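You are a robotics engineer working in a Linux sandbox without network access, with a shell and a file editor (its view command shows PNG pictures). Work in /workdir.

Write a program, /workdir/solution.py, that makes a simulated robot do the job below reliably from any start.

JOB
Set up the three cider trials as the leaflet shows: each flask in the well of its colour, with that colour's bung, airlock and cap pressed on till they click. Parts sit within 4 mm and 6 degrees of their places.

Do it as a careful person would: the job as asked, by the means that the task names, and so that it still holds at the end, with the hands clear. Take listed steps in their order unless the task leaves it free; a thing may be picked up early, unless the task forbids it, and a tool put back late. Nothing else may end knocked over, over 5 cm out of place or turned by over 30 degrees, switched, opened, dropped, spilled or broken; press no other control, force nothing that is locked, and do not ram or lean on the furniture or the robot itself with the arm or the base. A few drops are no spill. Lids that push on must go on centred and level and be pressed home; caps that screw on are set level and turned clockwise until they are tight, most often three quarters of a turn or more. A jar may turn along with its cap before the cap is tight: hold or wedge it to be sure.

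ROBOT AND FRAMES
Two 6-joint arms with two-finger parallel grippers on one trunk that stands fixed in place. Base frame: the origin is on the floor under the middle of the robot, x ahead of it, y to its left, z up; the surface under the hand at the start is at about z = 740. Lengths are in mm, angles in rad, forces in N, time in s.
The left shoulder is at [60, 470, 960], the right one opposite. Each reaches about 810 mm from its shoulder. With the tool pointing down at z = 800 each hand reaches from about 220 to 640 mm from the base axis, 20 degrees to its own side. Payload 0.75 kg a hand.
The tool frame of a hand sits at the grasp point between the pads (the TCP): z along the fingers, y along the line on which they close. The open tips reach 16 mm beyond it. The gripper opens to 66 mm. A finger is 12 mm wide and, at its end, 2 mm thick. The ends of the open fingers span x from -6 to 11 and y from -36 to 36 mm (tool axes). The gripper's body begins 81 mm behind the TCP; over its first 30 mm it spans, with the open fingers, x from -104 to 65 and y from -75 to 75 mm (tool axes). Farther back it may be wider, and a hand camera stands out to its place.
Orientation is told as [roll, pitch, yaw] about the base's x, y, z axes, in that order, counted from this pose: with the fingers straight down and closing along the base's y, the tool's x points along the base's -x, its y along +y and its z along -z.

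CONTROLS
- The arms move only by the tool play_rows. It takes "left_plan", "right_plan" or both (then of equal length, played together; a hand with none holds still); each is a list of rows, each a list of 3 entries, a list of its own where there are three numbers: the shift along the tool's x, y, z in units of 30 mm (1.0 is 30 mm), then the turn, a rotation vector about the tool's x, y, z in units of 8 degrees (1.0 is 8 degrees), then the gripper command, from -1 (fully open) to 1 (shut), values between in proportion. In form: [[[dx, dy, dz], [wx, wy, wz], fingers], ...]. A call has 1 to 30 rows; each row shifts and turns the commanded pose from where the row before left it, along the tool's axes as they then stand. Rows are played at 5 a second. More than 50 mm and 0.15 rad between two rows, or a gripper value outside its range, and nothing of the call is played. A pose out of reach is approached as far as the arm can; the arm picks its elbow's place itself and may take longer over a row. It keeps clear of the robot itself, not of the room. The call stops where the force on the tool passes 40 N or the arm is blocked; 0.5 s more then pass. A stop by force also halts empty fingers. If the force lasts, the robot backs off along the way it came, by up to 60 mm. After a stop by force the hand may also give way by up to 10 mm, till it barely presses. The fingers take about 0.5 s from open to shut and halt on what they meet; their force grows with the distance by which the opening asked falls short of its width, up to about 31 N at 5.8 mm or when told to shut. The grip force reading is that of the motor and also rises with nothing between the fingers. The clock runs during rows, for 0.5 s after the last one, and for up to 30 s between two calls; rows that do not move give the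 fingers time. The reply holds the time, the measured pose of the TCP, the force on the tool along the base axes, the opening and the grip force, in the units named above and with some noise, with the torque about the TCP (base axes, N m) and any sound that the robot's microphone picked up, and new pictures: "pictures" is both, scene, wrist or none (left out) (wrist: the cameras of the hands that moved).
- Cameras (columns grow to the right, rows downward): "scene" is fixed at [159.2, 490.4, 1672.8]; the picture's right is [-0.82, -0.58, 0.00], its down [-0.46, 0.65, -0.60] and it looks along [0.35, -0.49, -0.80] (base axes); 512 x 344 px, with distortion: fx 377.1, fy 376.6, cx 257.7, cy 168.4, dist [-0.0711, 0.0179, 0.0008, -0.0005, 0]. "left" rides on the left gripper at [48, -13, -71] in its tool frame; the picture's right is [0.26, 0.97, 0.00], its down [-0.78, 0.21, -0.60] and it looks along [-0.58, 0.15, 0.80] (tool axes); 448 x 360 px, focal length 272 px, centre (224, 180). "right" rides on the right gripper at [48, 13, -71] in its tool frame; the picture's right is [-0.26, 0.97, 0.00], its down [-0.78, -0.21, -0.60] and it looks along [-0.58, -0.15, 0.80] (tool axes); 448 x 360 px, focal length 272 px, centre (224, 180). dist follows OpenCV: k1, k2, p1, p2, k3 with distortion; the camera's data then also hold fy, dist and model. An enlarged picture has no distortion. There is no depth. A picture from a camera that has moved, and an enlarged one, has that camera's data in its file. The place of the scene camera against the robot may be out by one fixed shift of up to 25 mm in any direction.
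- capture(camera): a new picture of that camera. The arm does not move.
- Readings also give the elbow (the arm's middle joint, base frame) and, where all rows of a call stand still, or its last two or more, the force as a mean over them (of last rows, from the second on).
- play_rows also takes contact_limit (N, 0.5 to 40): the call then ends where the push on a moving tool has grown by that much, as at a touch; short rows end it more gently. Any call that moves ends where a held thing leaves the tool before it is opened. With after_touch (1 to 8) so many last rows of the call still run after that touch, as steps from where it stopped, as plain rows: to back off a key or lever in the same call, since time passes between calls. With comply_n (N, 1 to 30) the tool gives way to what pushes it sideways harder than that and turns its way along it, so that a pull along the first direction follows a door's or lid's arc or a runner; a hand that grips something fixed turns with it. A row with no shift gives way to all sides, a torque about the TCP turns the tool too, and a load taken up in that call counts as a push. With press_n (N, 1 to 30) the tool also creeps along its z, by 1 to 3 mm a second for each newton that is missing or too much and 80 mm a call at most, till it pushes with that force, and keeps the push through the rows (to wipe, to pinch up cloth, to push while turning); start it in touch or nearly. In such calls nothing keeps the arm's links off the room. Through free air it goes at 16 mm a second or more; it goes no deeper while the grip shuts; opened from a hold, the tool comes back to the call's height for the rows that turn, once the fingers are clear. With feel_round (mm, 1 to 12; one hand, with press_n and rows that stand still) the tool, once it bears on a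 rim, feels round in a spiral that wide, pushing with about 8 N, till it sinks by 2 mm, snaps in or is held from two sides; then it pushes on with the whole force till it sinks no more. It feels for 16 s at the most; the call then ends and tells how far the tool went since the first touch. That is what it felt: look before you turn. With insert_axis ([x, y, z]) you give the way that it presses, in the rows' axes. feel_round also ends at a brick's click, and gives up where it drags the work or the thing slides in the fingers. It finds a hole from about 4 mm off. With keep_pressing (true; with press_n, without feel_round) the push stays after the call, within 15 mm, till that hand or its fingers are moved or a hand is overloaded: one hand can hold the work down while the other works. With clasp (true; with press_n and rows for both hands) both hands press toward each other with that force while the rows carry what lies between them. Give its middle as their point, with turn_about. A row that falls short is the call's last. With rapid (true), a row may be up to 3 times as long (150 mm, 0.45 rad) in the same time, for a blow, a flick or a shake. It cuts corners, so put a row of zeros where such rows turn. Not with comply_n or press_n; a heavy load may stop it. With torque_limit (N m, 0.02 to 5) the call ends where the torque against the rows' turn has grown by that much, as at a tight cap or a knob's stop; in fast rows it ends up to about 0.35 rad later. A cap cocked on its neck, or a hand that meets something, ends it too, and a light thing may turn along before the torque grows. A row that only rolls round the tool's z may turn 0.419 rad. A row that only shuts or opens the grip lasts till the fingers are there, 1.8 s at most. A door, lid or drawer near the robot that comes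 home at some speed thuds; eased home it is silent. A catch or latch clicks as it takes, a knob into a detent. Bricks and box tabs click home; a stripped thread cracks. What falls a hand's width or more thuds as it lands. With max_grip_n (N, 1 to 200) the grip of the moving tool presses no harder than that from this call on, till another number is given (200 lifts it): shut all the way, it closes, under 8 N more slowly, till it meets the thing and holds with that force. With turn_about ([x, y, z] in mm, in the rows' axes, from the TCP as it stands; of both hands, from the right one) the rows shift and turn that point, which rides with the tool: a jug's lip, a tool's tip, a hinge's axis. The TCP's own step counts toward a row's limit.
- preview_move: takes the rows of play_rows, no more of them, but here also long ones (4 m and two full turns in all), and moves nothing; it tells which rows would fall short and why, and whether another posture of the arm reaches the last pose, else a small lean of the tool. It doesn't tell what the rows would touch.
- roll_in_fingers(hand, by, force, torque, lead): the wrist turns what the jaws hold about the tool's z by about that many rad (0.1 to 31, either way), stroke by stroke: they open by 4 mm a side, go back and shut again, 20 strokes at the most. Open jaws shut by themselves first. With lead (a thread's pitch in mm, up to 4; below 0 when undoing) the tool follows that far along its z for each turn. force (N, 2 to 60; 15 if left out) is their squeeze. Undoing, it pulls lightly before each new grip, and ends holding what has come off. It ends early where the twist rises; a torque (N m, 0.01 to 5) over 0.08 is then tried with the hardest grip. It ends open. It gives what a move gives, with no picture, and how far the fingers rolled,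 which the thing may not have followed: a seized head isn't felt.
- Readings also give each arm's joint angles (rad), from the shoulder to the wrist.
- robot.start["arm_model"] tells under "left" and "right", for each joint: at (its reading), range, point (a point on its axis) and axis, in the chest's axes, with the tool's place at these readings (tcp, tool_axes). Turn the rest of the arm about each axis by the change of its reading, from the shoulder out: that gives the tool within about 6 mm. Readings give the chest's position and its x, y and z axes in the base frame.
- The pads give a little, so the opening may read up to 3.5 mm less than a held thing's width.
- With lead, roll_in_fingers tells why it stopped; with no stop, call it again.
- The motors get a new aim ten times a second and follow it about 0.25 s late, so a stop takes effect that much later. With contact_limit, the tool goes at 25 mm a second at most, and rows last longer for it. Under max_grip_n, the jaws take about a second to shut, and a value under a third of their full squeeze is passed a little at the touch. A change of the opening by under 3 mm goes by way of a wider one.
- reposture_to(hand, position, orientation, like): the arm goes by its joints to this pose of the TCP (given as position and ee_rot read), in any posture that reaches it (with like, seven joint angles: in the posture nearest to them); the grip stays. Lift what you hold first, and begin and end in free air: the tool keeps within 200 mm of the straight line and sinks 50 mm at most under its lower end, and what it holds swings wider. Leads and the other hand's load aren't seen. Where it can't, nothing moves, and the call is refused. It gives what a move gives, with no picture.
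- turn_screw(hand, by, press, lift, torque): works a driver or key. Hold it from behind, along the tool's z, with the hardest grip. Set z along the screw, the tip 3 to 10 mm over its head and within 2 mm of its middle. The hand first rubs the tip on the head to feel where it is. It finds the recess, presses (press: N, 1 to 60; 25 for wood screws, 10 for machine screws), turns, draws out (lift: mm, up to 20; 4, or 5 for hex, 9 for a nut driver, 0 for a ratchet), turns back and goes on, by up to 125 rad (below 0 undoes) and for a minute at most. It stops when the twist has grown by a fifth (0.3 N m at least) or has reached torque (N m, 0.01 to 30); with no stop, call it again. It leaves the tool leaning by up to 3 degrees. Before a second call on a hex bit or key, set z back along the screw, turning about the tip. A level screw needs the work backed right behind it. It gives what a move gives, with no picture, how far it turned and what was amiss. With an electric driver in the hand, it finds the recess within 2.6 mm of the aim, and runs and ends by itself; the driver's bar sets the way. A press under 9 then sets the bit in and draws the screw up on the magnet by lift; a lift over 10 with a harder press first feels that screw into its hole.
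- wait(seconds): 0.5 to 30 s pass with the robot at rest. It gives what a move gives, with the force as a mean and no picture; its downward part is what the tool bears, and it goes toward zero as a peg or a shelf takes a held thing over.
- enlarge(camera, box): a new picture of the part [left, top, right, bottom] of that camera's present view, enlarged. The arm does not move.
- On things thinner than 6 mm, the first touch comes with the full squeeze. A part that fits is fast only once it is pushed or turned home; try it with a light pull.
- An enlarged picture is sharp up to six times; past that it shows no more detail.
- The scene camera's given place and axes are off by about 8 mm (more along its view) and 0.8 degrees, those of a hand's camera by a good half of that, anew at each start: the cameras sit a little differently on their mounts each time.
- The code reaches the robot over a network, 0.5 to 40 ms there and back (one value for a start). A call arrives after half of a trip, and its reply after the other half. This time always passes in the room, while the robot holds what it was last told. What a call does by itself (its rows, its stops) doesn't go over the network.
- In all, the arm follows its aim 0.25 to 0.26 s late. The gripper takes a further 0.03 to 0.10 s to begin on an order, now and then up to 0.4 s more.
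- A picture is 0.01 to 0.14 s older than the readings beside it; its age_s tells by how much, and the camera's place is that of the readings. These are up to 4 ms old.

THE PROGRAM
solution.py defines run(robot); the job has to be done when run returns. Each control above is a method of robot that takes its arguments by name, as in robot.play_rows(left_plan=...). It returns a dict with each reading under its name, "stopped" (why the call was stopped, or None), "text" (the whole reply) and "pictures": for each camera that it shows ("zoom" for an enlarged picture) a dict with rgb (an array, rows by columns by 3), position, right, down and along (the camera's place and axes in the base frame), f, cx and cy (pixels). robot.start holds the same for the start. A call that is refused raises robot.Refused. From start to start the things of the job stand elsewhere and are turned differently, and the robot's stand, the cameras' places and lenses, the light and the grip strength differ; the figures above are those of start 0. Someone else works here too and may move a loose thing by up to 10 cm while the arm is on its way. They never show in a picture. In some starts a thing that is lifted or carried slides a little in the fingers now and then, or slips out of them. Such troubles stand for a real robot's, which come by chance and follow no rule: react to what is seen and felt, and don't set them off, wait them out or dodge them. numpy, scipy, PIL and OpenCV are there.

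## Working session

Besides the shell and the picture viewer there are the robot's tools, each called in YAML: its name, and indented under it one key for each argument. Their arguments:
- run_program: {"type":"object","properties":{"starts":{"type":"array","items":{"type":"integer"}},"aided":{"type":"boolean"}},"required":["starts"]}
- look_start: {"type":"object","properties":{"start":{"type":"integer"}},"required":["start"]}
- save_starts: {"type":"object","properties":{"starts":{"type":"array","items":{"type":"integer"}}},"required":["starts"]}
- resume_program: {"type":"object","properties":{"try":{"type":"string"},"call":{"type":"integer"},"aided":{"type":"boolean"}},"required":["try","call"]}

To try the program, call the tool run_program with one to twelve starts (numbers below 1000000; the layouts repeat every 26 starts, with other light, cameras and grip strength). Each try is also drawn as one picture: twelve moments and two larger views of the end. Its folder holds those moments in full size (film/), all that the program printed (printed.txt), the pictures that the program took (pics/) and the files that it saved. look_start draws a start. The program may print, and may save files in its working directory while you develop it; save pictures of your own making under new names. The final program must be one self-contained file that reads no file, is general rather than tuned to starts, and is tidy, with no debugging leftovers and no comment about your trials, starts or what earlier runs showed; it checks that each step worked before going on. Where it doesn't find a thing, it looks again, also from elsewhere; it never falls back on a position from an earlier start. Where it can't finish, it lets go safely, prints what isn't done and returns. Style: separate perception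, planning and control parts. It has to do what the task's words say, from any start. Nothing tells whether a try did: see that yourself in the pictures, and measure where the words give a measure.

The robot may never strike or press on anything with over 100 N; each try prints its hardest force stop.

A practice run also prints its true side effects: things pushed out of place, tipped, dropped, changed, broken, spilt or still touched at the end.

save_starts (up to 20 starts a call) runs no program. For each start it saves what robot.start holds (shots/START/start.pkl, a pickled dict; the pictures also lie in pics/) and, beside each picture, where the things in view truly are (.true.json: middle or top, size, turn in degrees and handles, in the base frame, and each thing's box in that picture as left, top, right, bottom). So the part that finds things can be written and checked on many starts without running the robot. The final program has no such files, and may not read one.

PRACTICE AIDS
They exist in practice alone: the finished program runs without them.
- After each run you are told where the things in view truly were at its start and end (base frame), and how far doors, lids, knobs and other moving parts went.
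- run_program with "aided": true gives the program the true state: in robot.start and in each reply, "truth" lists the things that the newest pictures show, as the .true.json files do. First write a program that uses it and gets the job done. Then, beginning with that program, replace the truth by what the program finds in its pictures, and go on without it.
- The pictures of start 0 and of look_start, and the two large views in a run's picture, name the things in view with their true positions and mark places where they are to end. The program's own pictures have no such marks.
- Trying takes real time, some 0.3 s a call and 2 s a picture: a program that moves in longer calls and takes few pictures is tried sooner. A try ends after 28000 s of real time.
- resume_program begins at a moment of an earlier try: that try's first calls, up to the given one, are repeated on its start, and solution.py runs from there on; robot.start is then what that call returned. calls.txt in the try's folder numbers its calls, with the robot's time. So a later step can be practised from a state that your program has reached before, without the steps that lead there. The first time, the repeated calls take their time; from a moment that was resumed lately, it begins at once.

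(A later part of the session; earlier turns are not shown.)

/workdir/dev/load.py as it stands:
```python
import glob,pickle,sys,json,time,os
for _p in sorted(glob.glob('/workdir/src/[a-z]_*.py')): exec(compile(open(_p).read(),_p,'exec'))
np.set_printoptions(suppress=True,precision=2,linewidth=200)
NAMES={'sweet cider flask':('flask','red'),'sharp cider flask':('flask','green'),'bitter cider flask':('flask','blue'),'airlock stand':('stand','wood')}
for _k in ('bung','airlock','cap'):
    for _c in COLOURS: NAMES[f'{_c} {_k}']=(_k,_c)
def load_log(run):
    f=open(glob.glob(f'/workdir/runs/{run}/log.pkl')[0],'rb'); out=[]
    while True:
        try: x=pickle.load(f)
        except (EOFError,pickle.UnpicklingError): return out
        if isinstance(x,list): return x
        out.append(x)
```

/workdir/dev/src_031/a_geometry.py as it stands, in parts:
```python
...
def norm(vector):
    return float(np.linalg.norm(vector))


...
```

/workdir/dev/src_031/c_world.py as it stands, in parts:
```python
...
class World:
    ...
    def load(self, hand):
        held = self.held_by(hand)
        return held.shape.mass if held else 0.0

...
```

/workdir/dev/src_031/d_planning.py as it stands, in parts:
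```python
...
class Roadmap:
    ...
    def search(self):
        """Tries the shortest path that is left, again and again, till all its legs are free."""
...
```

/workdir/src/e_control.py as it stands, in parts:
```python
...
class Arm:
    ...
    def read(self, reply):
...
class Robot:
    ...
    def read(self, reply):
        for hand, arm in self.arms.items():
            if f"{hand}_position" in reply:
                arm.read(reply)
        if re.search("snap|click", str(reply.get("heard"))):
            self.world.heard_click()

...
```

```bash
cd /workdir && cat dev/mv.py dev/ex.sh dev/pic.py && python dev/mv.py 031_start214 bitter 100 200; bash dev/ex.sh 031_start214 176 196 200
```

```text
# mv.py run name a b : the truth of a thing over calls
import sys,pickle
exec(open('/workdir/dev/load.py').read())
log=load_log(sys.argv[1]); last=None
for c in range(int(sys.argv[3]),int(sys.argv[4])):
    for x in log[c][2].get('truth') or []:
        if x['name'].startswith(sys.argv[2]) and (x['centre'],x['tilt'])!=last: last=x['centre'],x['tilt']; print(c,log[c][0],last)
#!/bin/bash
awk -v a=$2 -v b=$3 'match($0,/^\[[0-9]+\]/){n=substr($0,2,RLENGTH-2)+0} n>=a&&n<=b' /workdir/runs/$1/notes.txt | grep -v CHECKPOINT | cut -c1-${4:-190}
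# pic.py run out cols call... : montage of the pictures of those calls
import sys,pickle,numpy as np,cv2
exec(open('/workdir/dev/load.py').read())
log=load_log(sys.argv[1]); cols=int(sys.argv[2]); ims=[]
for c in map(int,sys.argv[3:]):
    p=log[c][2].get('pictures') or {}
    for k,v in p.items():
        im=cv2.resize(np.ascontiguousarray(v['rgb'][...,::-1]),(448,360)); cv2.putText(im,f'{c} {log[c][1].get("camera")}',(4,14),0,0.5,(0,255,255)); ims.append(im)
while len(ims)%cols: ims.append(np.zeros_like(ims[0]))
cv2.imwrite('/workdir/dev/m.png',np.vstack([np.hstack(ims[i:i+cols]) for i in range(0,len(ims),cols)]))
100 capture ([403.0, -116.0, 805.0], 0)
153 play_rows ([378.0, -182.0, 805.0], 0)
191 play_rows ([373.0, -218.0, 805.0], 0)
192 play_rows ([373.0, -217.0, 805.0], 0)
[176] slide left off [-0.32 -0.06  0.49] F [ 0.4 -0.4 -4.7] push 0
[177] slide left off [-0.01  0.94 -0.91] F [-0.5  0.5 -2.9] push 0
[178] slide left off [1.13 2.07 0.11] F [-0.3 -0.1 -4.4] push 0
[179] slide left off [2.06 0.84 2.29] F [-4.4  5.2 -3.1] push 0
[180] slide left off [0.01 0.43 2.38] [ 0.26 -0.13 -0.6 ] F [-3.3  4.   4.4] push 7
[181] relax left F [0.2 0.3 0.3]
[182] close right red flask=True | red well=True  red flask: est-true [-6.35 -5.99  2.41] tilt est 0.8 true 0 over seat [-0.98  1.46  2.76]
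press red flask True [-0.98  1.46  2.76]
[183] open left 66 -> 65.5
[184] slide left off [-1.77 -0.54 -3.05] [ 0.25  0.82 -0.42] F [ 0.2 -0.6 -1.8] push None
[185] open left 66 -> 65.5
=== install blue flask t=361s
[186] travel right n=1 to [ 332. -158.  884.] z [ 0.06  0.07 -1.  ] off [ 8.09 21.   32.14] [ 4.2  -3.46  1.3 ]
[187] around right rw+ bw+ gf+ rf+ bf- rb+ ra+ rc+ ws+
[188] close right blue flask=False  
[189] travel left n=1 to [331. 191. 999.] z [ 0.02 -0.22 -0.97] off [-1.92  0.22 -2.5 ] [-0.21 -0.22  0.52]
[190] around left gw+ rw+ bw- gf+ rf+ bf+ gb+ rb+ bb+ ra+ bc+
[191] heard None stopped stopped in row 4 (right hand): the force on the tool passed its limit at 52 N (the readings are from after the stop); the commanded pose is now the measured one
[191] SETBACK in install: the right hand was stopped: stopped in row 4 (right hand): the force on the tool passed its limit at 52 N (the readings are from after the stop); the commanded pose is now th
[192] slide right off [-1.56  3.03 -3.63] [-0.43  0.68 -0.07] F [ 0.6  0.2 -2.5] push None
=== install blue flask t=381s
[193] travel right n=1 to [ 300. -241.  854.] z [ 0.01  0.01 -1.  ] off [1.1  4.32 1.88] [ 0.46 -0.32  0.41]
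[194] around right rw+ bw- rf+ bf+ rb+ ra+
[195] close right blue flask=True  blue flask: est-true [-6.18 -3.7  -0.  ] tilt est 0.1 true 0 over seat [-171.06  -55.83   -9.59]
take blue flask right cost 0.12 widths [36 36] sq True q [ 0.68  0.23  2.    0.    0.74 -0.  ] open 66 at [ 367. -221.  740.] z [ 0.14  0.11 -0.98]
[196] open right 66 -> 65.7
```

```bash
cd /workdir && bash dev/ex.sh 031_start217 205 228 220; grep -n "^ *22[0-1]\b" runs/031_start217/calls.txt | cut -c1-400
```

```text
[205] slide right off [-1.07 -0.98 -3.65] [-0.31  0.24  0.19] F [-0.4 -0.5 -2.1] push None
[206] open right 66 -> 66.2
[207] travel right n=1 to [ 328. -498. 1061.] z [-0.  0. -1.] off [-1.96  1.97  1.18] [ 0.28  0.13 -0.35]
[208] travel left n=3 to [ 230. -144.  872.] z [ 0.24 -0.43 -0.87] off [-0.04 -1.94 -3.35] [ 0.18  0.16 -0.87]
[209] around left rf+ bf+ ba+
[210] close left red flask=True  red flask: est-true [ 8.14 -1.06  0.33] tilt est 0.1 true 0 over seat [-232.06 -301.88   -9.42]
take red flask left cost 2.46 widths [36 36] sq True q [-1.27  0.94  0.88  0.04  0.62 -0.07] open 50 at [ 271. -192.  740.] z [ 0.22 -0.61 -0.76]
[211] open left 50 -> 49.8
[212] travel left n=2 to [ 276. -190.  903.] z [ 0.22 -0.6  -0.76] off [4.23 3.25 1.99] [-0.12  0.16  1.02]
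[214] slide left off [-3.51  0.71 -0.76] [ 0.    0.12 -0.42] F [-0.9  3.2  0.5] push None
[216] settle left miss [-0.53 -0.4  -0.37] F [-0.2  0.4  1.1] bend 0.69
[217] open left 0 -> 34.1
[218] slide left off [ 2.56 -1.63  2.24] [-0.5  -0.25 -0.39] F [ 2.1 -7.3 -6.9] push None
[219] slide left off [ 0.71  1.2  -0.83] [-0.05 -0.04  0.43] F [ 0.4 -0.4 -8.3] push None
put_home red flask cost 0.94 open 66 z [ 0.5  -0.41 -0.77]
[220] heard None stopped stopped in row 12 (left hand): the arm was blocked; the commanded pose is now the measured one
[220] SETBACK in put_home: the left hand was stopped: stopped in row 12 (left hand): the arm was blocked; the commanded pose is now the measured one
[221] slide left off [-10.54  -6.82  -8.68] [ 0.5   0.27 -0.97] F [-3.6  7.8 -5.7] push None
[222] slide left off [0.88 0.16 1.08] [ 0.07 -0.03 -0.13] F [ 4.5 -7.9 -3.2] push None
=== install red flask t=530s
set_down red flask at [360. 140. 740.]
[224] travel left n=2 to [353. 138. 901.] z [-0.65  0.11 -0.75] off [-4.14 -2.74 -0.12] [-0.11  0.99  0.2 ]
[225] slide left off [0.83 1.04 1.14] [-0.02 -0.02 -0.08] F [-0.5 -0.4 -3.9] push None
[226] slide left off [0.51 3.18 0.56] [ 0.15 -0.32 -0.28] F [-0.5  0.9  8.5] push 6.405
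[227] relax left F [ 2.7 -2.9  3.8]
[228] open left 66 -> 65.6
220:220 420.0 s play_rows
221:221 422.0 s play_rows
```

```bash
cd /workdir && bash dev/ex.sh 031_start214 118 166 200; sed -n 1,40p runs/031_start214/printed.txt | cut -c1-300 | tail -30
```

```text
[118] close left green flask=True | green well=True  green flask: est-true [-4.97 -5.07  1.06] tilt est 1.1 true 1 over seat [ 1.44 -4.37 35.24]
[119] slide right off [1.97 0.12 2.91] [-0.1  -0.21 -0.12] F [ 1.5  0.9 -2.6] push None
[120] close left green flask=True | green well=True  green flask: est-true [-4.94 -4.92  0.62] tilt est 0.4 true 0 over seat [ 2.77 -0.25 34.78]
[121] settle right miss [-2.25  0.19 -4.02] F [ 0.1 -0.5 -3. ] bend 1.05
[122] settle right miss [ 0.64  1.6  -0.29] F [ 0.3  0.1 -3.6] bend 1.03
[123] settle right miss [-1.6   0.06  0.01] F [ 0.8  0.3 -3. ] bend 1.04
[124] settle right miss [ 0.54 -0.25  1.28] F [ 0.5  0.3 -3.3] bend 1.03
[125] slide right off [-0.74 -0.52 -0.46] F [ 0.7 -0.6 -3.5] push 0
[126] slide right off [-0.64 -0.08 -1.05] F [-0.3 -0.3 -3.5] push 0
[127] slide right off [-0.7   0.6  -0.43] F [ 0.1  1.  -3.1] push 0
[128] slide right off [0.52 1.53 2.42] F [-0.6  0.2 -1.2] push 0
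[129] slide right off [-0.02  1.77  2.66] [ 0.07 -0.1  -0.  ] F [-2.4 -0.5  4.4] push 7
[130] relax right F [-2.  -0.8 -1. ]
[131] close left green flask=True | green well=True  green flask: est-true [-5.8  -3.47  2.21] tilt est 0.7 true 0 over seat [-0.59  0.69  2.36]
press green flask True [-0.59  0.69  2.36]
[132] open right 66 -> 66.0
[133] slide right off [-0.9  -1.87 -4.32] [-0.4   0.34 -0.16] F [ 0.6  0.2 -2.4] push None
[134] open right 66 -> 66.0
=== install red flask t=297s
[135] travel right n=3 to [ 387. -391.  850.] z [-0.    0.01 -1.  ] off [ 2.48  1.25 -1.75] [ 0.38  0.18 -0.11]
[136] around right rf+
[137] close right red flask=True  red flask: est-true [-7.64 -4.11  0.06] tilt est 0.1 true 0 over seat [ -63.18 -431.72   -9.65]
take red flask right cost 0.10 widths [36 36] sq True q [ 0.22  0.41  1.7  -0.    1.03 -0.02] open 66 at [ 477. -377.  740.] z [ 0. -0. -1.]
[138] open right 66 -> 66.0
[139] travel right n=2 to [ 479. -376.  898.] z [ 0. -0. -1.] off [-3.05 -0.13 -0.38] [-0.12 -0.17  0.36]
[141] slide right off [0.62 0.71 1.96] [ 0.1   0.09 -0.16] F [ 0.9 -0.3  2. ] push None
[143] settle right miss [0.03 0.84 0.22] F [-0.5 -0.4  0.6] bend 1.50
[144] open right 0 -> 34.5
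[145] slide right off [ 0.01 -0.52  0.22] [ 0.05 -0.34  0.  ] F [-0.7  1.5 -7.1] push None
set_down red flask at [270. -90. 740.]
[146] travel right n=3 to [271. -86. 900.] z [-0.  0. -1.] off [-1.37  0.15  1.66] [ 0.02  0.17 -0.07]
[147] slide right off [ 2.32 -0.29 -1.52] [ 0.22 -0.05 -0.16] F [-0.5  1.  -3.2] push None
[148] slide right off [ 2.14 -0.7   4.37] [ 0.19 -0.14 -0.03] F [ 1.1 -0.4 13. ] push 6.405
[149] relax right F [ 0.6  0.3 -0.4]
[150] open right 66 -> 65.9
[151] slide right off [-1.08 -2.02 -1.27] [-0.42 -0.01  0.15] F [ 0.4  0.3 -2. ] push None
[152] open right 66 -> 65.9
[153] travel right n=1 to [ 331. -496. 1059.] z [-0.01  0.   -1.  ] off [ 1.33  3.97 -0.77] [0.07 0.33 0.41]
[154] travel left n=1 to [245.  -6. 870.] z [ 0.06 -0.25 -0.97] off [2.41 2.08 1.02] [ 0.04  0.33 -0.12]
[155] around left rf+ rb+ bb+ ga+
[156] close left red flask=True  red flask: est-true [-5.92 -3.37  0.39] tilt est 0.1 true 0 over seat [-268.29 -146.76   -9.28]
take red flask left cost 0.27 widths [36 36] sq True q [-1.22  0.63  1.44  0.05  0.46 -0.08] open 66 at [272. -92. 740.] z [ 0.22 -0.53 -0.82]
[157] open left 66 -> 65.5
[158] travel left n=2 to [274. -94. 901.] z [ 0.23 -0.53 -0.82] off [ 0.76  0.5  -1.  ] [-0.25 -0.15  0.42]
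[160] slide left off [-0.78 -0.51  1.9 ] [ 0.16  0.14 -0.11] F [1.1 0.  1.8] push None
[162] settle left miss [-0.04 -0.94 -0.15] F [0.1 0.  1.7] bend 1.25
[163] open left 0 -> 33.5
[164] slide left off [-0.91 -0.16  1.25] [-0.53 -0.05 -0.41] F [-0.6 -2.  -8.6] push None
put_home red flask cost 0.69 open 66 z [ 0.45 -0.35 -0.82]
[165] travel left n=4 to [542.  55. 925.] z [ 0.46 -0.35 -0.82] off [0.44 1.66 1.54] [ 0.34 -0.44  0.46]
[166] slide left off [-0.38  0.07 -1.08] [ 0.05  0.02 -0.08] F [ 0.  -0.3 -3.9] push None
The three trials are set up.
1028s 587 calls; relay bc | relay ba | relay ga | relay rf | 191:the right hand was stopped: stopped in row 4 | 249:the left hand cannot reach that far | relay gb | 376:the green airlock slipped out of the fingers
```

```bash
cd /workdir && sed -n 1,290p src/c_world.py
```

```text
class Filter:
    """An iterated Kalman filter over blocks of numbers."""

    def __init__(self):
        self.x, self.cov = np.zeros(0), np.zeros((0, 0))

    def add(self, spread):
        block = np.arange(len(self.x), len(self.x) + len(spread))
        self.x = np.pad(self.x, (0, len(spread)))
        self.cov = np.pad(self.cov, (0, len(spread)))
        self.fade(block, 0.0, spread)
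        return block

    def fade(self, block, keep, spread):
        """Keeps that share of what is known of a block and lets the rest start anew."""
        self.x[block] *= keep
        self.cov[block] *= keep
        self.cov[:, block] *= keep
        self.cov[block, block] += (1 - keep ** 2) * np.square(spread)

    def slopes(self, function, active, x):
        value = function(x)
        columns = []
        for index in active:
            moved = x.copy()
            moved[index] += 1e-4
            columns.append((function(moved) - value) / 1e-4)
        return value, np.column_stack(columns)

    def derive(self, block, function, active, spread):
        """Makes a block a function of the active numbers, plus fresh noise."""
        value, slopes = self.slopes(function, active, self.x)
        step = np.eye(len(self.x))
        step[block] = 0
        step[np.ix_(block, active)] = slopes
        self.x[block] = value
        self.cov = step @ self.cov @ step.T
        self.cov[block, block] += np.square(spread)

    def update(self, residuals, active, gate=np.inf):
        """Takes in whitened residuals unless they contradict what is known by more than the gate."""
        prior = self.cov[np.ix_(active, active)]
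        weight = np.linalg.inv(prior)
        change, x = np.zeros(len(active)), self.x.copy()
        for _ in range(3):
            value, slopes = self.slopes(residuals, active, x)
            posterior = np.linalg.inv(weight + slopes.T @ slopes)
            change = posterior @ slopes.T @ (slopes @ change - value)
            x[active] = self.x[active] + change
        if change @ weight @ change > gate:
            return False
        gain = self.cov[:, active] @ weight
        self.x += gain @ change
        self.cov += gain @ (posterior - prior) @ gain.T
        self.cov = (self.cov + self.cov.T) / 2
        return True


@dataclass
class ArmState:
    """What an arm's motors read, and the mass that it carries."""
    q: np.ndarray
    opening: float
    torques: np.ndarray


class ArmModel:
    """Where a hand and its camera truly are, given the readings and the filter's numbers."""

    DRIFT = np.array([1.3, 1.3, 1.3, 0.25 * DEG, 0.25 * DEG, 0.25 * DEG])

    def __init__(self, kinematics, lens, mount, estimate):
        self.kinematics, self.lens, self.nominal_mount, self.estimate = kinematics, lens, mount, estimate
        self.gains = np.ones(3)
        self.offsets = estimate.add(np.array([0.6, 0.6, 0.8, 2.5, 2.5, 2.5]) * DEG)
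        self.flex = estimate.add([1e-5, 0.002, 0.002, 0.012, 0.012, 1e-5])
        self.drift = estimate.add(self.DRIFT)
        self.fingers = estimate.add([1.0, 1.0, 1.0])
        self.mounting = estimate.add([4, 4, 4, 0.4 * DEG, 0.4 * DEG, 0.4 * DEG])
        self.numbers = np.arange(self.offsets[0], self.mounting[-1] + 1)
        self.state = None

    def take(self, state):
        """Takes a new reading; the part of the error that no joint explains fades with travel."""
        if self.state is not None:
            travel = np.abs(state.q - self.state.q).sum() / 1.2
            travel += np.abs(state.torques - self.state.torques).sum() / 8
            self.estimate.fade(self.drift, np.exp(-travel), self.DRIFT)
        self.state = state

    def tool(self, x=None):
        x, state = self.estimate.x if x is None else x, self.state
        pose = self.kinematics.forward(state.q + x[self.offsets] + x[self.flex] * state.torques)
        drift = x[self.drift]
        return make_pose(transform(pose, x[self.fingers]) + drift[:3], rotation(drift[3:]) @ pose[:3, :3])

    def mount(self, x=None):
        change = (self.estimate.x if x is None else x)[self.mounting]
        return make_pose(self.nominal_mount[:3, 3] + change[:3], rotation(change[3:]) @ self.nominal_mount[:3, :3])

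    def camera(self, x=None):
        return self.tool(x) @ self.mount(x)

    def posture(self, tools):
        """True postures for the poses; NaN where the arm should not go."""
        q = self.kinematics.solve(tools)
        return np.where(self.kinematics.allows(q - self.estimate.x[self.offsets])[..., None], q, np.nan)

    def reading_for(self, tools, load):
        """The joint readings with which the hand will truly be at the poses."""
        x = self.estimate.x
        axes = rotation(-x[self.drift][3:]) @ tools[..., :3, :3]
        q = self.kinematics.solve(make_pose(tools[..., :3, 3] - x[self.drift][:3] - axes @ x[self.fingers], axes))
        return q - x[self.offsets] - x[self.flex] * self.kinematics.gravity(q, load)


@dataclass(eq=False)
class Thing:
    """A thing of the job. Its place is None (unknown), "table", "stack" or the hand that holds it."""
    kind: str
    colour: str
    numbers: np.ndarray
    base: np.ndarray = None
    place: str = None
    last_seen: np.ndarray = None
    trust: int = 0
    clicked: bool = False

    @property
    def shape(self):
        return SHAPES[self.kind]

    @property
    def is_fast(self):
        return self.clicked and self.place == "stack"

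    @property
    def may_have_tumbled(self):
        return self.last_seen is not None

    def __str__(self):
        return f"{self.colour} {self.kind}"


class World:
    """All that is known of the arms and the things, kept up to date from the pictures."""

    NEARBY = 140.0

    def __init__(self, start):
        self.estimate = Filter()
        self.arms = {}
        for hand in HANDS:
            kinematics = Kinematics(start["arm_model"][hand], np.array(start["chest position"]))
            data = start["pictures"][hand]
            axes = Rotation.from_matrix(np.column_stack([data["right"], data["down"], data["along"]]))
            mount = inverse(read_pose(start, hand)) @ make_pose(data["position"], axes.as_matrix())
            self.arms[hand] = ArmModel(kinematics, Lens(data), mount, self.estimate)
        names = [(kind, colour) for kind in ("well",) + STACK for colour in COLOURS] + [("stand", "wood")]
        self.things = {name: Thing(*name, self.estimate.add(np.ones(5))) for name in names}
        self.leaflet = None
        self.mishaps = []

    # ---- where things are

    def known(self, *kinds):
        return [t for t in self.things.values() if t.place and (not kinds or t.kind in kinds)]

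    def held_by(self, hand):
        return next((t for t in self.things.values() if t.place == hand), None)

    def load(self, hand):
        held = self.held_by(hand)
        return held.shape.mass if held else 0.0

    def carried_skin(self, hand):
        """Points on what a hand holds, in its tool frame."""
        held = self.held_by(hand)
        return transform(self.local_pose(held), held.shape.skin) if held else np.zeros((0, 3))

    def support(self, thing):
        """The thing on which this one is to sit."""
        return self.things[(("well",) + STACK)[STACK.index(thing.kind)], thing.colour]

    def local_pose(self, thing, x=None):
        return nudged(thing.base, (self.estimate.x if x is None else x)[thing.numbers])

    def pose(self, thing, x=None):
        if thing.is_fast:
            return self.seat(thing, x)
        local = self.local_pose(thing, x)
        return self.arms[thing.place].tool(x) @ local if thing.place in HANDS else local

    def numbers(self, thing):
        """The filter's numbers on which the thing's pose depends."""
        if thing.is_fast:
            return self.numbers(self.support(thing))
        return np.union1d(thing.numbers, self.arms[thing.place].numbers) if thing.place in HANDS else thing.numbers

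    def seat(self, thing, x=None):
        """The pose of the thing when it is home, on its support or where that is to be."""
        below = self.support(thing)
        under = self.pose(below, x) if below.kind == "well" or below.place == "stack" else self.seat(below, x)
        return make_pose(transform(under, UP * SEAT_HEIGHT[thing.kind]), under[:3, :3])

    def off_seat(self, thing):
        return self.pose(thing)[:3, 3] - self.seat(thing)[:3, 3]

    def mark_centre(self, thing):
        return transform(self.pose(thing), thing.shape.marks[-1].mean(axis=0))

    def solids_of(self, thing, pose=None):
        pose = self.pose(thing) if pose is None else pose
        return [solid.at(pose) for solid in thing.shape.body]

    def rack(self):
        wells = [self.pose(well)[:3, 3] for well in self.known("well")]
        if len(wells) < 2:
            return []
        axes = turn_z(azimuth_of(wells[-1] - wells[-2]))
        sides = (-RACK_REACH, RACK_REACH)
        around = box(sides, sides, (-RACK_HEIGHT, -1.5)) @ axes.T
        return [Solid(np.vstack([well * [1, 1, 0] + (TABLE + RACK_HEIGHT) * UP + around for well in wells]))]

    def rack_middle(self):
        return np.mean([self.pose(well)[:3, 3] for well in self.known("well")], axis=0)

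    def furniture(self):
        return self.rack() + ([self.leaflet] if self.leaflet else [])

    def ledges(self):
        """What a small part may rest on besides the table."""
        return self.rack() + [solid for stand in self.known("stand") for solid in self.solids_of(stand)]

    def floor_under(self, kind, pose):
        """The height of what a thing in that pose seems to rest on."""
        middle = transform(pose, UP * SHAPES[kind].height / 2)
        floors = [ledge.top for ledge in self.ledges() if kind in PARTS
                  and ledge.distance(np.array([[*middle[:2], ledge.top - 1]]))[0] < 8]
        return min([TABLE] + floors, key=lambda floor: abs(floor + rest_height(kind, pose) - pose[2, 3]))

    def arm_solids(self, hand):
        arm = self.arms[hand]
        return (finger_solids(arm.tool(), arm.state.opening) + [solid.at(arm.tool()) for solid in HAND_BODY]
                + [arm.kinematics.forearm_solid(arm.state.q)])

    def scene_for(self, thing, hand):
        """What may hide the thing from a hand's camera, but for that hand's own fingers."""
        solids = self.arm_solids(other(hand)) + (self.furniture() if thing.kind != "well" else [])
        marks = []
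        for neighbour in self.known():
            if neighbour is not thing:
                solids += self.solids_of(neighbour)
                if neighbour.colour == thing.colour and neighbour.kind not in ("well", "flask"):
                    marks += [transform(self.pose(neighbour), mark) for mark in neighbour.shape.marks]
        return Scene(solids, marks)

    def with_fingers(self, scene, hand, tool=None):
        arm = self.arms[hand]
        fingers = finger_solids(arm.tool() if tool is None else tool, arm.state.opening)
        return Scene(scene.solids + fingers, scene.same_colour)

    # ---- changes of place

    def carry_over(self, thing, place, source, active, spread):
        """Gives the thing the source's pose, and an uncertainty that follows the source's."""
        base = source(self.estimate.x)

        def change(x):
            after = source(x)
            return np.concatenate([after[:3, 3] - base[:3, 3], rotation_vector(inverse(base) @ after)[:2]])

        self.estimate.derive(thing.numbers, change, active, spread)
        thing.place, thing.base = place, base

    def loosen(self, thing, changes):
        """Allows for independent changes of a thing's pose, one in each row."""
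        self.estimate.cov[np.ix_(thing.numbers, thing.numbers)] += changes.T @ changes

    def may_have_slid(self, thing, shift, turn):
        """A held thing can slide along the pads and swing about the line between them."""
        swing = turn * np.append(np.cross([0, 1, 0], self.local_pose(thing)[:3, 3]), [0, 1])
        self.loosen(thing, np.vstack([np.diag([shift, 0, shift, 0, 0]), swing]))

    def may_have_shifted(self, colour):
        """A flask has some play in its well."""
        self.loosen(self.things["flask", colour], np.diag([1.0, 1.0, 0, 0.1 * DEG, 0.1 * DEG]))

    def grasped(self, thing, hand, square):
        """The fingers have shut on the thing. A square grip centres it; any other may also have turned it."""
```

```bash
cd /workdir && sed -n 290,550p src/c_world.py
```

```text
        """The fingers have shut on the thing. A square grip centres it; any other may also have turned it."""
        arm = self.arms[hand]
        before = inverse(arm.tool()) @ self.pose(thing)
        spin = make_pose(axes=turn_z(np.arctan2(-before[1, 0], before[1, 1])))
        spread = [0.7, 10, 0.7, 0.3, 1.5 * DEG] if square else [3, 6, 3, 8 * DEG, 8 * DEG]
        self.carry_over(thing, hand, lambda x: inverse(arm.tool(x)) @ self.pose(thing, x) @ spin,
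                        np.union1d(arm.numbers, thing.numbers), spread)
        if square:
            self.estimate.update(lambda x: self.local_pose(thing, x)[1, 2:] / [0.6 * DEG, 0.4], thing.numbers)

    def released(self, thing, place):
        """The thing has been let go of where the hand held it, on the table or on its stack."""
        pose = self.pose(thing)
        spin = make_pose(axes=turn_z(np.arctan2(-pose[2, 0], pose[2, 1]) if is_lying(pose) else 0.0))
        self.carry_over(thing, place, lambda x: self.pose(thing, x) @ spin, self.numbers(thing),
                        [2, 2, 3, 3 * DEG, 3 * DEG])
        thing.trust = 2
        if not thing.is_fast:
            rest = come_to_rest(thing.kind, pose) if place == "table" else make_pose(self.seat(thing)[:3, 3])
            held_fast = [2, 3] if is_lying(pose) else [0, 1, 3]
            spread = np.array([0.2 * DEG] * 3 + [0.6])
            self.estimate.update(lambda x: ((self.pose(thing, x) - rest)[2] / spread)[held_fast], thing.numbers)

    def heard_click(self):
        for part in filter(None, map(self.held_by, HANDS)):
            if part.kind in PARTS and norm(self.off_seat(part)) < SEAT_DEPTH[part.kind] + 5:
                part.clicked = True

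    def lost(self, thing):
        thing.last_seen, thing.place, thing.clicked = self.pose(thing)[:3, 3], None, False
        thing.last_seen[2] = TABLE

    def may_be_in_seat(self, thing):
        """Whether a thing is missing and was lost so near its seat that it may have fallen into that."""
        return (thing.kind in STACK and not thing.place and thing.may_have_tumbled
                and self.support(thing).place == "stack"
                and norm(thing.last_seen[:2] - self.seat(thing)[:2, 3]) < 80)

    def suppose_in_seat(self, thing):
        """Expects a missing thing to sit loose in its seat."""
        depth = SEAT_DEPTH[thing.kind] if thing.kind in PARTS else 0.0
        thing.place, thing.base, thing.trust = "table", shifted(self.seat(thing), UP * depth / 3), 1
        self.estimate.fade(thing.numbers, 0.0, [2, 2, 1 + depth / 3, 2 * DEG, 2 * DEG])

    # ---- pictures

    @contextlib.contextmanager
    def looking_back(self):
        """Lets the arms be put where they were for earlier pictures, and brings them back after."""
        now = {hand: arm.state for hand, arm in self.arms.items()}
        yield
        self.recall(now)

    def recall(self, states):
        for hand, state in states.items():
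            self.arms[hand].take(state)

    def review(self, pictures, things=None):
        with self.looking_back():
            for picture in pictures:
                self.recall(picture.states)
                self.observe(picture, things)

    def calibrate_camera(self, pictures):
        """Finds a camera's colour cast, and its place on the hand from the fingers, which stay dark."""
        first, arm = pictures[0], self.arms[pictures[0].hand]
        arm.gains = white_balance([picture.rgb for picture in pictures])
        darkest = cv2.GaussianBlur(np.max([p.rgb for p in pictures], axis=(0, 3)) / np.float32(255), (0, 0), 0.6)
        before = self.estimate.x.copy(), self.estimate.cov.copy()
        for reach in (40, 30, 20, 12, 8, 5, 3, 2):
            points, normals, edges = finger_edges(darkest, first, arm.mount(), reach)
            self.estimate.x, self.estimate.cov = before[0].copy(), before[1].copy()
            self.estimate.update(
                lambda x: ((first.project(arm.mount(x), points) - edges) * normals).sum(axis=1) / (0.3 * reach),
                arm.mounting)

    def locate_leaflet(self, pictures):
        shots = []
        with self.looking_back():
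            for picture in pictures:
                self.recall(picture.states)
                shots.append((picture, self.arms[picture.hand].camera()))
        self.leaflet = find_leaflet(triangulate(shots), self.rack_middle())

    def fuse(self, thing, sighting, picture, gate):
        """Takes a sighting into the filter. An outline's errors are far from independent."""
        arm, count = self.arms[picture.hand], len(sighting.points)
        noise = np.hypot(0.5, 0.25 * sighting.scale) * np.sqrt(max(count / 12, 1))
        swelling = np.hypot(0.4, 0.25 * sighting.scale)
        common = 1 - 1 / np.sqrt(1 + count * (swelling / noise) ** 2)
        turn = self.pose(thing)[:3, :3].T @ sighting.pose[:3, :3]
        points = sighting.points @ (shortest_turn(turn[:, 2], UP) @ turn).T

        def residuals(x):
            pixels = picture.project(arm.camera(x), transform(self.pose(thing, x), points))
            off = ((pixels - sighting.edges) * sighting.normals).sum(axis=1)
            return (off - common * off.mean()) / noise

        return self.estimate.update(residuals, np.union1d(arm.numbers, self.numbers(thing)), gate)

    def spread_in(self, thing, picture):
        """How far the thing may be from where the picture's camera expects it."""
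        arm, pose = self.arms[picture.hand], self.pose(thing)
        camera = arm.camera()

        def change(x):
            seen = camera @ inverse(arm.camera(x)) @ self.pose(thing, x)
            return np.concatenate([seen[:3, 3] - pose[:3, 3], rotation_vector(inverse(pose) @ seen)[:2]])

        active = np.union1d(arm.numbers, self.numbers(thing))
        slopes = self.estimate.slopes(change, active, self.estimate.x)[1]
        return np.sqrt(np.diag(slopes @ self.estimate.cov[np.ix_(active, active)] @ slopes.T))

    def share_in_sight(self, thing, hand, tool=None, lens=None, scene=None):
        """How much of a thing's outline a hand's camera should see."""
        arm = self.arms[hand]
        camera = (arm.tool() if tool is None else tool) @ arm.mount()
        scene = self.with_fingers(scene or self.scene_for(thing, hand), hand, tool)
        return outline(thing.kind, self.pose(thing), lens or arm.lens, camera, scene)[2].mean()

    def track(self, thing, picture):
        """The thing's outline near where it should be, or None."""
        spread = 1.5 * self.spread_in(thing, picture) + [1, 1, 1, 0.01, 0.01]
        scene = self.with_fingers(self.scene_for(thing, picture.hand), picture.hand)
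        sighting = fit_outline(thing.kind, thing.colour, self.pose(thing), spread, np.clip(2 * spread[:3].max(), 4, 20),
                               picture, self.arms[picture.hand].camera(), scene)
        good = sighting and sighting.match > MATCH_TO_TRACK[thing.kind] and sighting.in_sight > 0.25
        return sighting if good else None

    def seems_there(self, thing, picture):
        """Whether a part whose outline cannot be fitted shows its colour where it should be."""
        scene = self.with_fingers(self.scene_for(thing, picture.hand), picture.hand)
        return thing.kind in PARTS and shows_colour(thing.kind, thing.colour, self.pose(thing), picture,
                                                    self.arms[picture.hand].camera(), scene)

    def has_left(self, flask, picture):
        """Whether a picture from close above shows that a flask is no longer in its place."""
        arm = self.arms[picture.hand]
        picture.sort_colours(arm.gains)
        return foam_is_elsewhere(self.pose(flask), picture, arm.camera())

    def fits_in(self, thing, pose):
        """Whether a thing could lie there without cutting into anything that is as sure to be there."""
        if thing.kind == "well":
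            return on_table(pose[:3, 3])
        skin = transform(pose, thing.shape.skin)
        neighbours = self.known("flask") if thing.kind == "flask" else self.known()
        solids = self.furniture() + [solid for neighbour in neighbours if neighbour is not thing
                                     for solid in self.solids_of(neighbour)]
        return on_table(pose[:3, 3]) and all(solid.distance(skin).min() > -7 for solid in solids)

    def guesses(self, thing, mask, picture, camera):
        if thing.kind == "flask":
            return flask_guesses(mask, picture, camera)
        if thing.kind not in PARTS:
            return template_guesses(thing.kind, mask, picture, camera)
        tilts = RESTING_TILTS[thing.kind][:None if thing.may_have_tumbled else 1]
        guesses = [guess for floor in [TABLE] + [ledge.top for ledge in self.ledges()]
                   for guess in part_guesses(thing.kind, tilts, floor, mask, picture, camera)
                   if floor in (TABLE, self.floor_under(thing.kind, guess))]
        if thing.place == "table" and thing.may_have_tumbled and not is_lying(self.pose(thing)):
            guesses.append(self.pose(thing) @ make_pose(UP * thing.shape.height, turn_x(np.pi)))
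        return guesses

    def looks_right(self, thing, sighting, picture):
        """Whether what lies within a sighted outline suits the thing."""
        camera = self.arms[picture.hand].camera()
        if thing.kind in ("bung", "cap"):
            verdict = end_looks_right(sighting, picture, camera, thing.may_have_tumbled and sighting.clear)
            return verdict if verdict is not None else thing.kind == "bung" or not thing.may_have_tumbled
        return thing.kind != "flask" or shows_foam(sighting, picture, camera)

    def candidates(self, thing, picture):
        """Sightings, good or poor, of what may be the thing anywhere on the table; the best first."""
        arm = self.arms[picture.hand]
        camera, scene = arm.camera(), self.with_fingers(self.scene_for(thing, picture.hand), picture.hand)
        mask = picture.masks[thing.colour].copy()
        for mark in scene.same_colour + (
                [solid.corners for solid in self.rack()] if thing.kind == "stand" else []):
            if np.all((mark - camera[:3, 3]) @ camera[:3, 2] > 20):
                corners = picture.project(camera, mark)
                cv2.fillConvexPoly(mask, corners[hull_order(corners)].astype(np.int32), 0)
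        guesses = self.guesses(thing, mask, picture, camera)
        doubt = 3 if thing.kind == "well" else 1
        reach = {"flask": 20, "stand": 14, "airlock": 7}.get(thing.kind, 10)
        sightings = []
        for guess in guesses:
            spread = resting_spread(guess, 20, 4 * doubt, 1.5 * DEG * doubt)
            sighting = fit_outline(thing.kind, thing.colour, guess, spread, reach, picture, camera, scene)
            if sighting and self.fits_in(thing, sighting.pose) and self.looks_right(thing, sighting, picture):
                sightings.append(sighting)
        return sorted(sightings, key=lambda sighting: -sighting.score)

    def best_find(self, thing, picture):
        return next((sighting for sighting in self.candidates(thing, picture) if sighting.convincing), None)

    def is_outdone(self, thing, sighting, picture):
        """Whether a bung or cap that may have tumbled suits a clear picture better when it lies another way."""
        if not (thing.kind in ("bung", "cap") and thing.place == "table" and thing.may_have_tumbled and sighting.clear):
            return False
        rival = self.best_find(thing, picture)
        return (bool(rival) and angle_between(rival.pose[:3, 2], sighting.pose[:3, 2]) > 0.3
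                and (rival.match > sighting.match + 0.06 or not self.looks_right(thing, sighting, picture)))

    def discover(self, thing, sighting, picture):
        """Takes a thing as resting on the table where it was sighted."""
        if thing.place == "table" and angle_between(sighting.pose[:3, 2], self.pose(thing)[:3, 2]) < 0.3:
            if self.fuse(thing, sighting, picture, gate=25):
                return True
        floor = self.floor_under(thing.kind, sighting.pose)
        thing.place, thing.base = "table", come_to_rest(thing.kind, sighting.pose, floor)
        height, tilt = (1.0, 2 * DEG) if thing.kind == "airlock" or floor > TABLE else (0.4, 0.2 * DEG)
        if thing.kind in PARTS and is_lying(thing.base):
            height, tilt = 1.0, 2 * DEG
        if thing.kind == "airlock" and sighting.pose[2, 2] > 0.7:
            thing.base, height = make_pose(sighting.pose[:3, 3]), 5.0
        self.estimate.fade(thing.numbers, 0.0, resting_spread(thing.base, 30, height, tilt))
        if not self.fuse(thing, sighting, picture, gate=40):
            self.lost(thing)
            return False
        thing.trust = 0
        for neighbour in self.known(*PARTS) if thing.kind == "flask" else ():
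            if neighbour.place == "table" and not self.fits_in(neighbour, self.pose(neighbour)):
                self.lost(neighbour)
        return True

    def observe(self, picture, things=None):
        """Updates what the picture shows; tells for each thing if it was seen, missing or unclear (None)."""
        picture.sort_colours(self.arms[picture.hand].gains)
        things = list(self.things.values()) if things is None else things
        result, doubtful = dict.fromkeys(things), [thing for thing in things if not thing.place]
        for thing in [thing for thing in things if thing.place]:
            expected = self.share_in_sight(thing, picture.hand, lens=picture)
            if expected < 0.3:
                continue
            sighting = self.track(thing, picture)
            if sighting and not self.is_outdone(thing, sighting, picture) and self.fuse(thing, sighting, picture, 40):
                result[thing] = True
            elif expected > 0.6:
                result[thing] = None if self.seems_there(thing, picture) else False
                if thing.place == "table":
                    doubtful.append(thing)
        for thing in doubtful:
            found = self.best_find(thing, picture)
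            well_known = thing.place and thing.trust > 1
            if found and not (well_known and norm((found.pose - self.pose(thing))[:3, 3]) > self.NEARBY):
                result[thing] = self.discover(thing, found, picture)
        for thing, seen in result.items():
            if seen is not None and thing.place:
                thing.trust = min(thing.trust + (1 if seen else -1), 3)
                if thing.trust <= 0 and thing.place == "table":
                    self.lost(thing)
        return result


def read_pose(reply, hand):
    axes = Rotation.from_euler("xyz", reply[f"{hand}_ee_rot"]).as_matrix() @ FINGERS_DOWN
    return make_pose(reply[f"{hand}_position"], axes)
```

```bash
cd /workdir && for d in runs/02[2-9]* runs/03*; do if [ -f $d/notes.txt ]; then grep -h "SETBACK.*slipped" $d/notes.txt | sed "s|^|$(basename $d) |" | cut -c1-120; fi; done; ls -d runs/02[2-9]* runs/03* | wc -l
```

```text
022_start6 [451] SETBACK in put_home: the green cap slipped out of the fingers
023_start30 [109] SETBACK in take: the red flask slipped out of the fingers
024_start28 [82] SETBACK in take: the green flask slipped out of the fingers
024_start28 [168] SETBACK in take: the blue flask slipped out of the fingers
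024_start42 [280] SETBACK in put_home: the red bung slipped out of the fingers
024_start61 [403] SETBACK in put_home: the red airlock slipped out of the fingers
027_start31 [431] SETBACK in put_home: the green airlock slipped out of the fingers
027_start34 [403] SETBACK in put_home: the blue airlock slipped out of the fingers
027_start49 [87] SETBACK in put_home: the green flask slipped out of the fingers
027_start73 [295] SETBACK in put_home: the blue bung slipped out of the fingers
029_start73 [143] SETBACK in take: the red flask slipped out of the fingers
029_start81 [146] SETBACK in take: the red flask slipped out of the fingers
029_start81 [462] SETBACK in put_home: the green cap slipped out of the fingers
029_start91 [165] SETBACK in put_home: the red flask slipped out of the fingers
029_start91 [213] SETBACK in take: the blue flask slipped out of the fingers
031_start214 [376] SETBACK in put_home: the green airlock slipped out of the fingers
031_start215 [114] SETBACK in set_down: the red airlock slipped out of the fingers
031_start215 [285] SETBACK in take: the red flask slipped out of the fingers
031_start223 [124] SETBACK in take: the red flask slipped out of the fingers
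031_start232 [196] SETBACK in put_home: the blue flask slipped out of the fingers
77
```

```bash
cd /workdir && bash dev/ex.sh 031_start232 185 200 200; python dev/mv.py 031_start232 bitter 180 260 | head; grep -n "RACK_\|WELL_DEPTH\|SEAT_DEPTH\|SEAT_HEIGHT\|RESTING_TILTS" src/a_geometry.py
```

```text
[185] travel right n=2 to [ 264. -339.  858.] z [ 0.01  0.   -1.  ] off [-0.55  0.52  0.16] [ 0.03 -0.42 -0.06]
[186] around right gw+ bw+ gf+ rf+ bf+ rb+
[187] close right blue flask=True  blue flask: est-true [-1.02  2.06  0.62] tilt est 0.1 true 0 over seat [-144.27  -38.78   -9.04]
take blue flask right cost 0.11 widths [36 36] sq True q [ 0.54  0.16  2.08 -0.    0.9  -0.04] open 66 at [ 349. -296.  741.] z [ 0. -0. -1.]
[188] open right 66 -> 65.5
[189] travel right n=2 to [ 353. -296.  898.] z [-0.01 -0.   -1.  ] off [ 0.3  -2.31 -1.82] [-0.04  0.3  -0.61]
[191] slide right off [1.42 2.   1.19] [-0.07 -0.04  0.27] F [0.1 0.2 1.4] push None
[193] settle right miss [-0.46  0.07 -0.38] F [0.1 0.7 1.7] bend 1.89
[194] open right 0 -> 34.6
[195] slide right off [ 0.33 -0.84 -1.97] [-0.32 -0.06  0.12] F [ 0.6  0.4 -8. ] push None
put_home blue flask cost 0.10 open 66 z [-0. -0. -1.]
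[196] heard None stopped stopped in row 10 (right hand): the held thing left the tool; the commanded pose is now the measured one
[196] SETBACK in put_home: the blue flask slipped out of the fingers
[197] open right 66 -> 65.8
=== install blue flask t=369s
[198] travel right n=1 to [ 330. -499. 1056.] z [-0. -0. -1.] off [ 0.38  0.74 -4.4 ] [-0.25  0.19  0.16]
[199] travel left n=2 to [ 399. -136.  896.] z [ 0.35 -0.61 -0.71] off [ 0.69  1.71 -0.35] [ 0.07 -0.41 -0.55]
[200] around left bw+ gf+ bf-
180 play_rows ([350.0, -298.0, 805.0], 0)
195 play_rows ([350.0, -299.0, 848.0], 0)
196 play_rows ([667.0, -330.0, 779.0], 90)
197 play_rows ([666.0, -330.0, 779.0], 90)
198:RACK_HEIGHT, RACK_REACH, WELL_DEPTH = 32.5, 58.0, 22.5
214:RESTING_TILTS = {"flask": (0,), "bung": (0, 68, 90, 180), "airlock": (90, 180), "cap": (0, 90, 180),
216:SEAT_HEIGHT = {"flask": -WELL_DEPTH, "bung": 116.5, "airlock": 14.5, "cap": 66.0}
217:SEAT_DEPTH = {"flask": WELL_DEPTH, "bung": 13.5, "airlock": 14.5, "cap": 10.0}
222:    return RACK_HEIGHT if kind == "well" else -(SHAPES[kind].skin @ pose[2, :3]).min()
226:    axes = tipped(azimuth, (RESTING_TILTS[kind][0] if tilt is None else tilt) * DEG)
232:    tilt = min(RESTING_TILTS[kind], key=lambda tilt: abs(tilt * DEG - angle_between(pose[:3, 2], UP)))
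```

```bash
cd /workdir && cat dev/replay.py | head -70; cat > dev/q6.py <<'E'
import sys,pickle,numpy as np
exec(open('/workdir/dev/load.py').read())
log=load_log('031_start217')
for c in (219,220,221):
    r=log[c][2]
    print(c,r['clock'],r['left_position'],r['left_ee_rot'],r['left_force'],r['left_joint angles'],r['left_elbow'])
    print(r['text'][:300])
print(len(log[220][1]['left_plan']))
for row in log[220][1]['left_plan']: print(np.round(np.array(row[0])*30,1),np.round(np.array(row[1])*8,1))
E
python dev/q6.py
```

```text
# replay(run, call): the Job as it stood right before that call, by re-running that run's code on the logged replies
import glob,pickle,sys,os,re as _re
_src=os.environ.get('SRC','src')
for _p in sorted(glob.glob(f'/workdir/{_src}/[a-z]_*.py')): exec(compile(open(_p).read(),_p,'exec'))
exec(open('/workdir/dev/load.py').read().split('\n',2)[2])
exec('def thaw'+open('/workdir/dev/rec.py').read().split('def thaw')[1].split('def rel_err')[0])
class Stop(BaseException): pass
class Replayer:
    class Refused(Exception): pass
    def __init__(s,log,i,end): s.log,s.i,s.end,s.start=log,i,end,log[0][2]
    def __getattr__(s,name):
        def f(**k):
            if s.i+1>=s.end: raise Stop
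            s.i+=1; assert s.log[s.i][0]==name,(s.i,name,s.log[s.i][0]); return s.log[s.i][2]
        return f
def truth_at(log,n):
    t={}
    for _,_,r in log[:n+1]:
        for x in r.get('truth') or []: t[x['name']]=x
    return t
def replay(run,call,log=None):
    log=log or load_log(run); cps={int(os.path.basename(p).split('_')[1]):p for p in glob.glob(f'/workdir/runs/{run}/cp_[0-9]*.pkl')}
    n=max(c for c in cps if c<call); cp=pickle.load(open(cps[n],'rb')); R=Replayer(log,n,call); job=Job(R); thaw(job.world,cp['world'])
    for h,(aim,f,b) in cp['arms'].items(): a=job.skills.arms[h]; a.aim,a.fingers,a.borne=aim,f,b
    if 'random' in cp: job.planner.random.bit_generator.state=cp['random']
    w=os.path.basename(cps[n])[:-4].split('_'); th=job.world.things[w[-1],w[-2]]
    try: job.persist(job.bring_forward if 'fw' in w else job.install,th)
    except Stop: pass
    return job,log
def picture_of(job,log,call):
    k,r=log[call][1:]; return Picture(k['camera'],list(r['pictures'].values())[0],{h:a.state for h,a in job.world.arms.items()})
def draw(job,pic,things,k=2):
    w=job.world; pic.sort_colours(w.arms[pic.hand].gains); cam=w.arms[pic.hand].camera(); im=cv2.resize(np.ascontiguousarray(pic.rgb[...,::-1]),None,fx=k,fy=k)
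    for t in things:
        m=cv2.resize(pic.masks[t.colour],None,fx=k,fy=k,interpolation=0); im[cv2.morphologyEx(m,cv2.MORPH_GRADIENT,np.ones((2,2)))>0]=(255,255,255)
        P=w.pose(t); pts,_,ok=outline(t.kind,P,pic,cam,w.with_fingers(w.scene_for(t,pic.hand),pic.hand))
        for p,o in zip(pic.project(cam,transform(P,pts)),ok): cv2.circle(im,(int(p[0]*k),int(p[1]*k)),2,(0,255,255) if o else (255,0,255),-1)
    return im
219 416.8 [264.0, -160.2, 907.8] [0.072, -0.681, -1.358] [0.4, -0.4, -8.3] [1.26, 0.744, 0.0, 1.091, -0.017, 0.625, -0.063] [136.8, 234.5, 1142.6]
clock: 416.8
left_position: [264.0, -160.2, 907.8]
left_ee_rot: [0.072, -0.681, -1.358]
left_force: [0.4, -0.4, -8.3]
left_moment: [-0.05, 0.01, -0.01]
left_opening: 34.1
left_gripper_force: 33.2
left_joint angles: [1.26, 0.744, 0.0, 1.091, -0.017, 0.625, -0.063]
left_elbow: [136.8, 234.5, 1142.6]
r
220 420.0 [339.8, -136.6, 953.8] [0.049, -0.546, -1.253] [-3.5, 5.2, -5.1] [1.136, 0.848, 0.0, 0.688, 0.014, 1.059, -0.108] [172.7, 231.9, 1112.9]
clock: 420.0
left_position: [339.8, -136.6, 953.8]
left_ee_rot: [0.049, -0.546, -1.253]
left_force: [-3.5, 5.2, -5.1]
left_moment: [-0.03, -0.07, 0.04]
left_opening: 33.6
left_gripper_force: 32.7
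left_joint angles: [1.136, 0.848, 0.0, 0.688, 0.014, 1.059, -0.108]
left_elbow: [172.7, 231.9, 1112.9]
r
221 422.0 [329.4, -143.4, 990.2] [0.047, -0.536, -1.269] [-3.6, 7.8, -5.7] [1.154, 0.93, 0.0, 0.403, 0.012, 1.271, -0.103] [172.5, 214.5, 1091.5]
clock: 422.0
left_position: [329.4, -143.4, 990.2]
left_ee_rot: [0.047, -0.536, -1.269]
left_force: [-3.6, 7.8, -5.7]
left_moment: [-0.05, -0.03, -0.04]
left_opening: 33.9
left_gripper_force: 33.0
left_joint angles: [1.154, 0.93, 0.0, 0.403, 0.012, 1.271, -0.103]
left_elbow: [172.5, 214.5, 1091.5]
r
30
[ 9.8 -1.5 14.9] [0.3 2.6 0.1]
[-17.1  -0.4  -9.2] [0.3 0.3 0.3]
[-23.7  -0.5 -16.8] [ 0.4 -0.1  0.4]
[-20.5  -0.3 -20.3] [ 0.5 -0.   0.5]
[-11.5  -0.6 -15.2] [ 0.4 -0.   0.4]
[-5.1 -0.4 -8. ] [ 0.2 -0.   0.2]
[ -9.4  16.1 -21.8] [-1.1 -1.6 -1. ]
[ 2.9 18.1 -4.3] [-1.2  0.1 -1.2]
[ 4.8 26.6 -6.6] [-1.6  0.2 -1.9]
[ 5.4 26.4 -6.7] [-1.6  0.2 -1.7]
[ 6.  26.3 -6.8] [-1.6  0.2 -1.7]
[ 6.6 26.1 -6.9] [-1.6  0.2 -1.7]
[ 7.3 25.9 -7. ] [-1.6  0.2 -1.7]
[ 7.9 25.7 -7. ] [-1.7  0.2 -1.8]
[ 8.6 25.5 -7.1] [-1.7  0.2 -1.8]
[ 9.3 25.2 -7.1] [-1.7  0.2 -1.8]
[ 9.9 25.  -7.1] [-1.7  0.2 -1.8]
[10.6 24.7 -7.2] [-1.7  0.2 -1.8]
[11.3 24.4 -7.1] [-1.7  0.2 -1.8]
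[12.1 24.1 -7.1] [-1.7  0.2 -1.9]
[ 8.4 15.9 -4.6] [-1.2  0.2 -1.2]
[ 4.3  7.9 -2.3] [-0.6  0.1 -0.6]
[14.1 -1.6 22.9] [0.3 1.8 0.1]
[ 9.  -1.  14.3] [ 0.  -0.   0.3]
[14.8 -1.5 20.7] [ 0. -0.  0.]
[16.1 -1.4 19.7] [-0.  0. -0.]
[17.5 -1.3 18.6] [-0.  0. -0.]
[12.4 -0.8 11.7] [-0.  0. -0.]
[ 6.4 -0.4  5.6] [-0.  0. -0.]
[0. 0. 0.] [0. 0. 0.]
```

```bash
cd /workdir && python - <<'E'
import re,glob,numpy as np
L=[]
for f in sorted(glob.glob('runs/02[7-9]*/notes.txt')+glob.glob('runs/03*/notes.txt')):
    for l in open(f):
        m=re.search(r'travel (\w+) .* off \[([^\]]*)\]',l)
        if m: L.append((np.linalg.norm([float(x) for x in m.group(2).split()]),f,l.strip()[:150]))
L.sort(reverse=True)
print(len(L),np.percentile([l[0] for l in L],[50,90,99,99.9]))
for l in L[:14]: print(round(l[0],1),l[1][5:-10],l[2])
E
grep -h "was stopped" runs/02[7-9]*/notes.txt runs/03*/notes.txt | cut -c1-170
```

```text
7612 [ 2.66445114  4.90504332  7.58852041 10.32110703]
39.2 031_start214 [186] travel right n=1 to [ 332. -158.  884.] z [ 0.06  0.07 -1.  ] off [ 8.09 21.   32.14] [ 4.2  -3.46  1.3 ]
14.6 029_start73 [302] travel right n=1 to [ 423.  -51. 1003.] z [ 0.05  0.23 -0.97] off [ -2.1   -0.1  -14.49] [-1.24  1.26 -0.41]
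12.7 030_start209 [56] travel left n=3 to [268. -93. 800.] z [-0.02 -0.07 -1.  ] off [ -2.01   3.93 -11.89] [ 0.72  0.13 -0.14]
11.3 027_start42 [220] travel right n=2 to [490.  34. 825.] z [ 0.23  0.29 -0.93] off [6.33 1.66 9.21] [ 0.97 -1.23  0.25]
11.2 027_start42 [38] travel right n=1 to [ 581. -192.  827.] z [ 0.02  0.01 -1.  ] off [8.47 0.26 7.28] [ 0.84 -1.05 -0.59]
11.1 027_start31 [116] travel left n=2 to [360. -89. 789.] z [ 0.2  -0.35 -0.92] off [ -1.03   2.19 -10.81] [0.82 0.65 0.15]
10.6 030_start227 [253] travel left n=1 to [348. -88. 907.] z [ 0.69 -0.19 -0.69] off [ 6.15 -1.74  8.41] [-0.56 -0.97 -0.12]
10.4 028_start68 [972] travel left n=1 to [ 362. -155. 1054.] z [ 0.36 -0.62 -0.7 ] off [ 0.91 -0.32 10.37] [-0.38 -0.6  -0.18]
10.3 030_start208 [464] travel left n=2 to [ 484.  -30. 1000.] z [ 0.17 -0.68 -0.71] off [-3.25  0.25 -9.73] [ 0.39  0.74 -0.59]
10.0 028_start68 [78] travel left n=2 to [ 355. -178.  809.] z [ 0.21 -0.6  -0.77] off [-4.94  2.38 -8.34] [ 0.66  0.51 -0.67]
9.8 027_start34 [302] travel right n=1 to [ 328. -498. 1051.] z [-0.  0. -1.] off [-2.25  2.27 -9.29] [0.01 0.   0.08]
9.8 027_start36 [206] travel left n=1 to [591. 131. 825.] z [-0.07 -0.5  -0.87] off [ 1.56 -3.9   8.84] [-0.21 -0.7  -0.4 ]
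9.6 029_start68 [622] travel left n=2 to [ 429. -172.  985.] z [ 0.21 -0.83 -0.52] off [-1.37 -1.22 -9.39] [ 1.43  0.62 -0.49]
9.5 031_start211 [372] travel right n=1 to [ 324. -498. 1053.] z [-0.01  0.01 -1.  ] off [-5.54  2.03 -7.49] [ 0.37  0.37 -0.57]
[191] SETBACK in install: the right hand was stopped: stopped in row 4 (right hand): the force on the tool passed its limit at 52 N (the readings are from after the stop)
END 1028s cpu 104s 587 calls; relay bc | relay ba | relay ga | relay rf | 191:the right hand was stopped: stopped in row 4 (right hand): the force on the tool passed its 
[220] SETBACK in put_home: the left hand was stopped: stopped in row 12 (left hand): the arm was blocked; the commanded pose is now the measured one
END 1214s cpu 155s 618 calls; relay ga | relay ra | relay bc | 112:the fingers shut to 0 mm and not on the blue airlock | relay ba | 167:noclick green flask | relay rf | 
```

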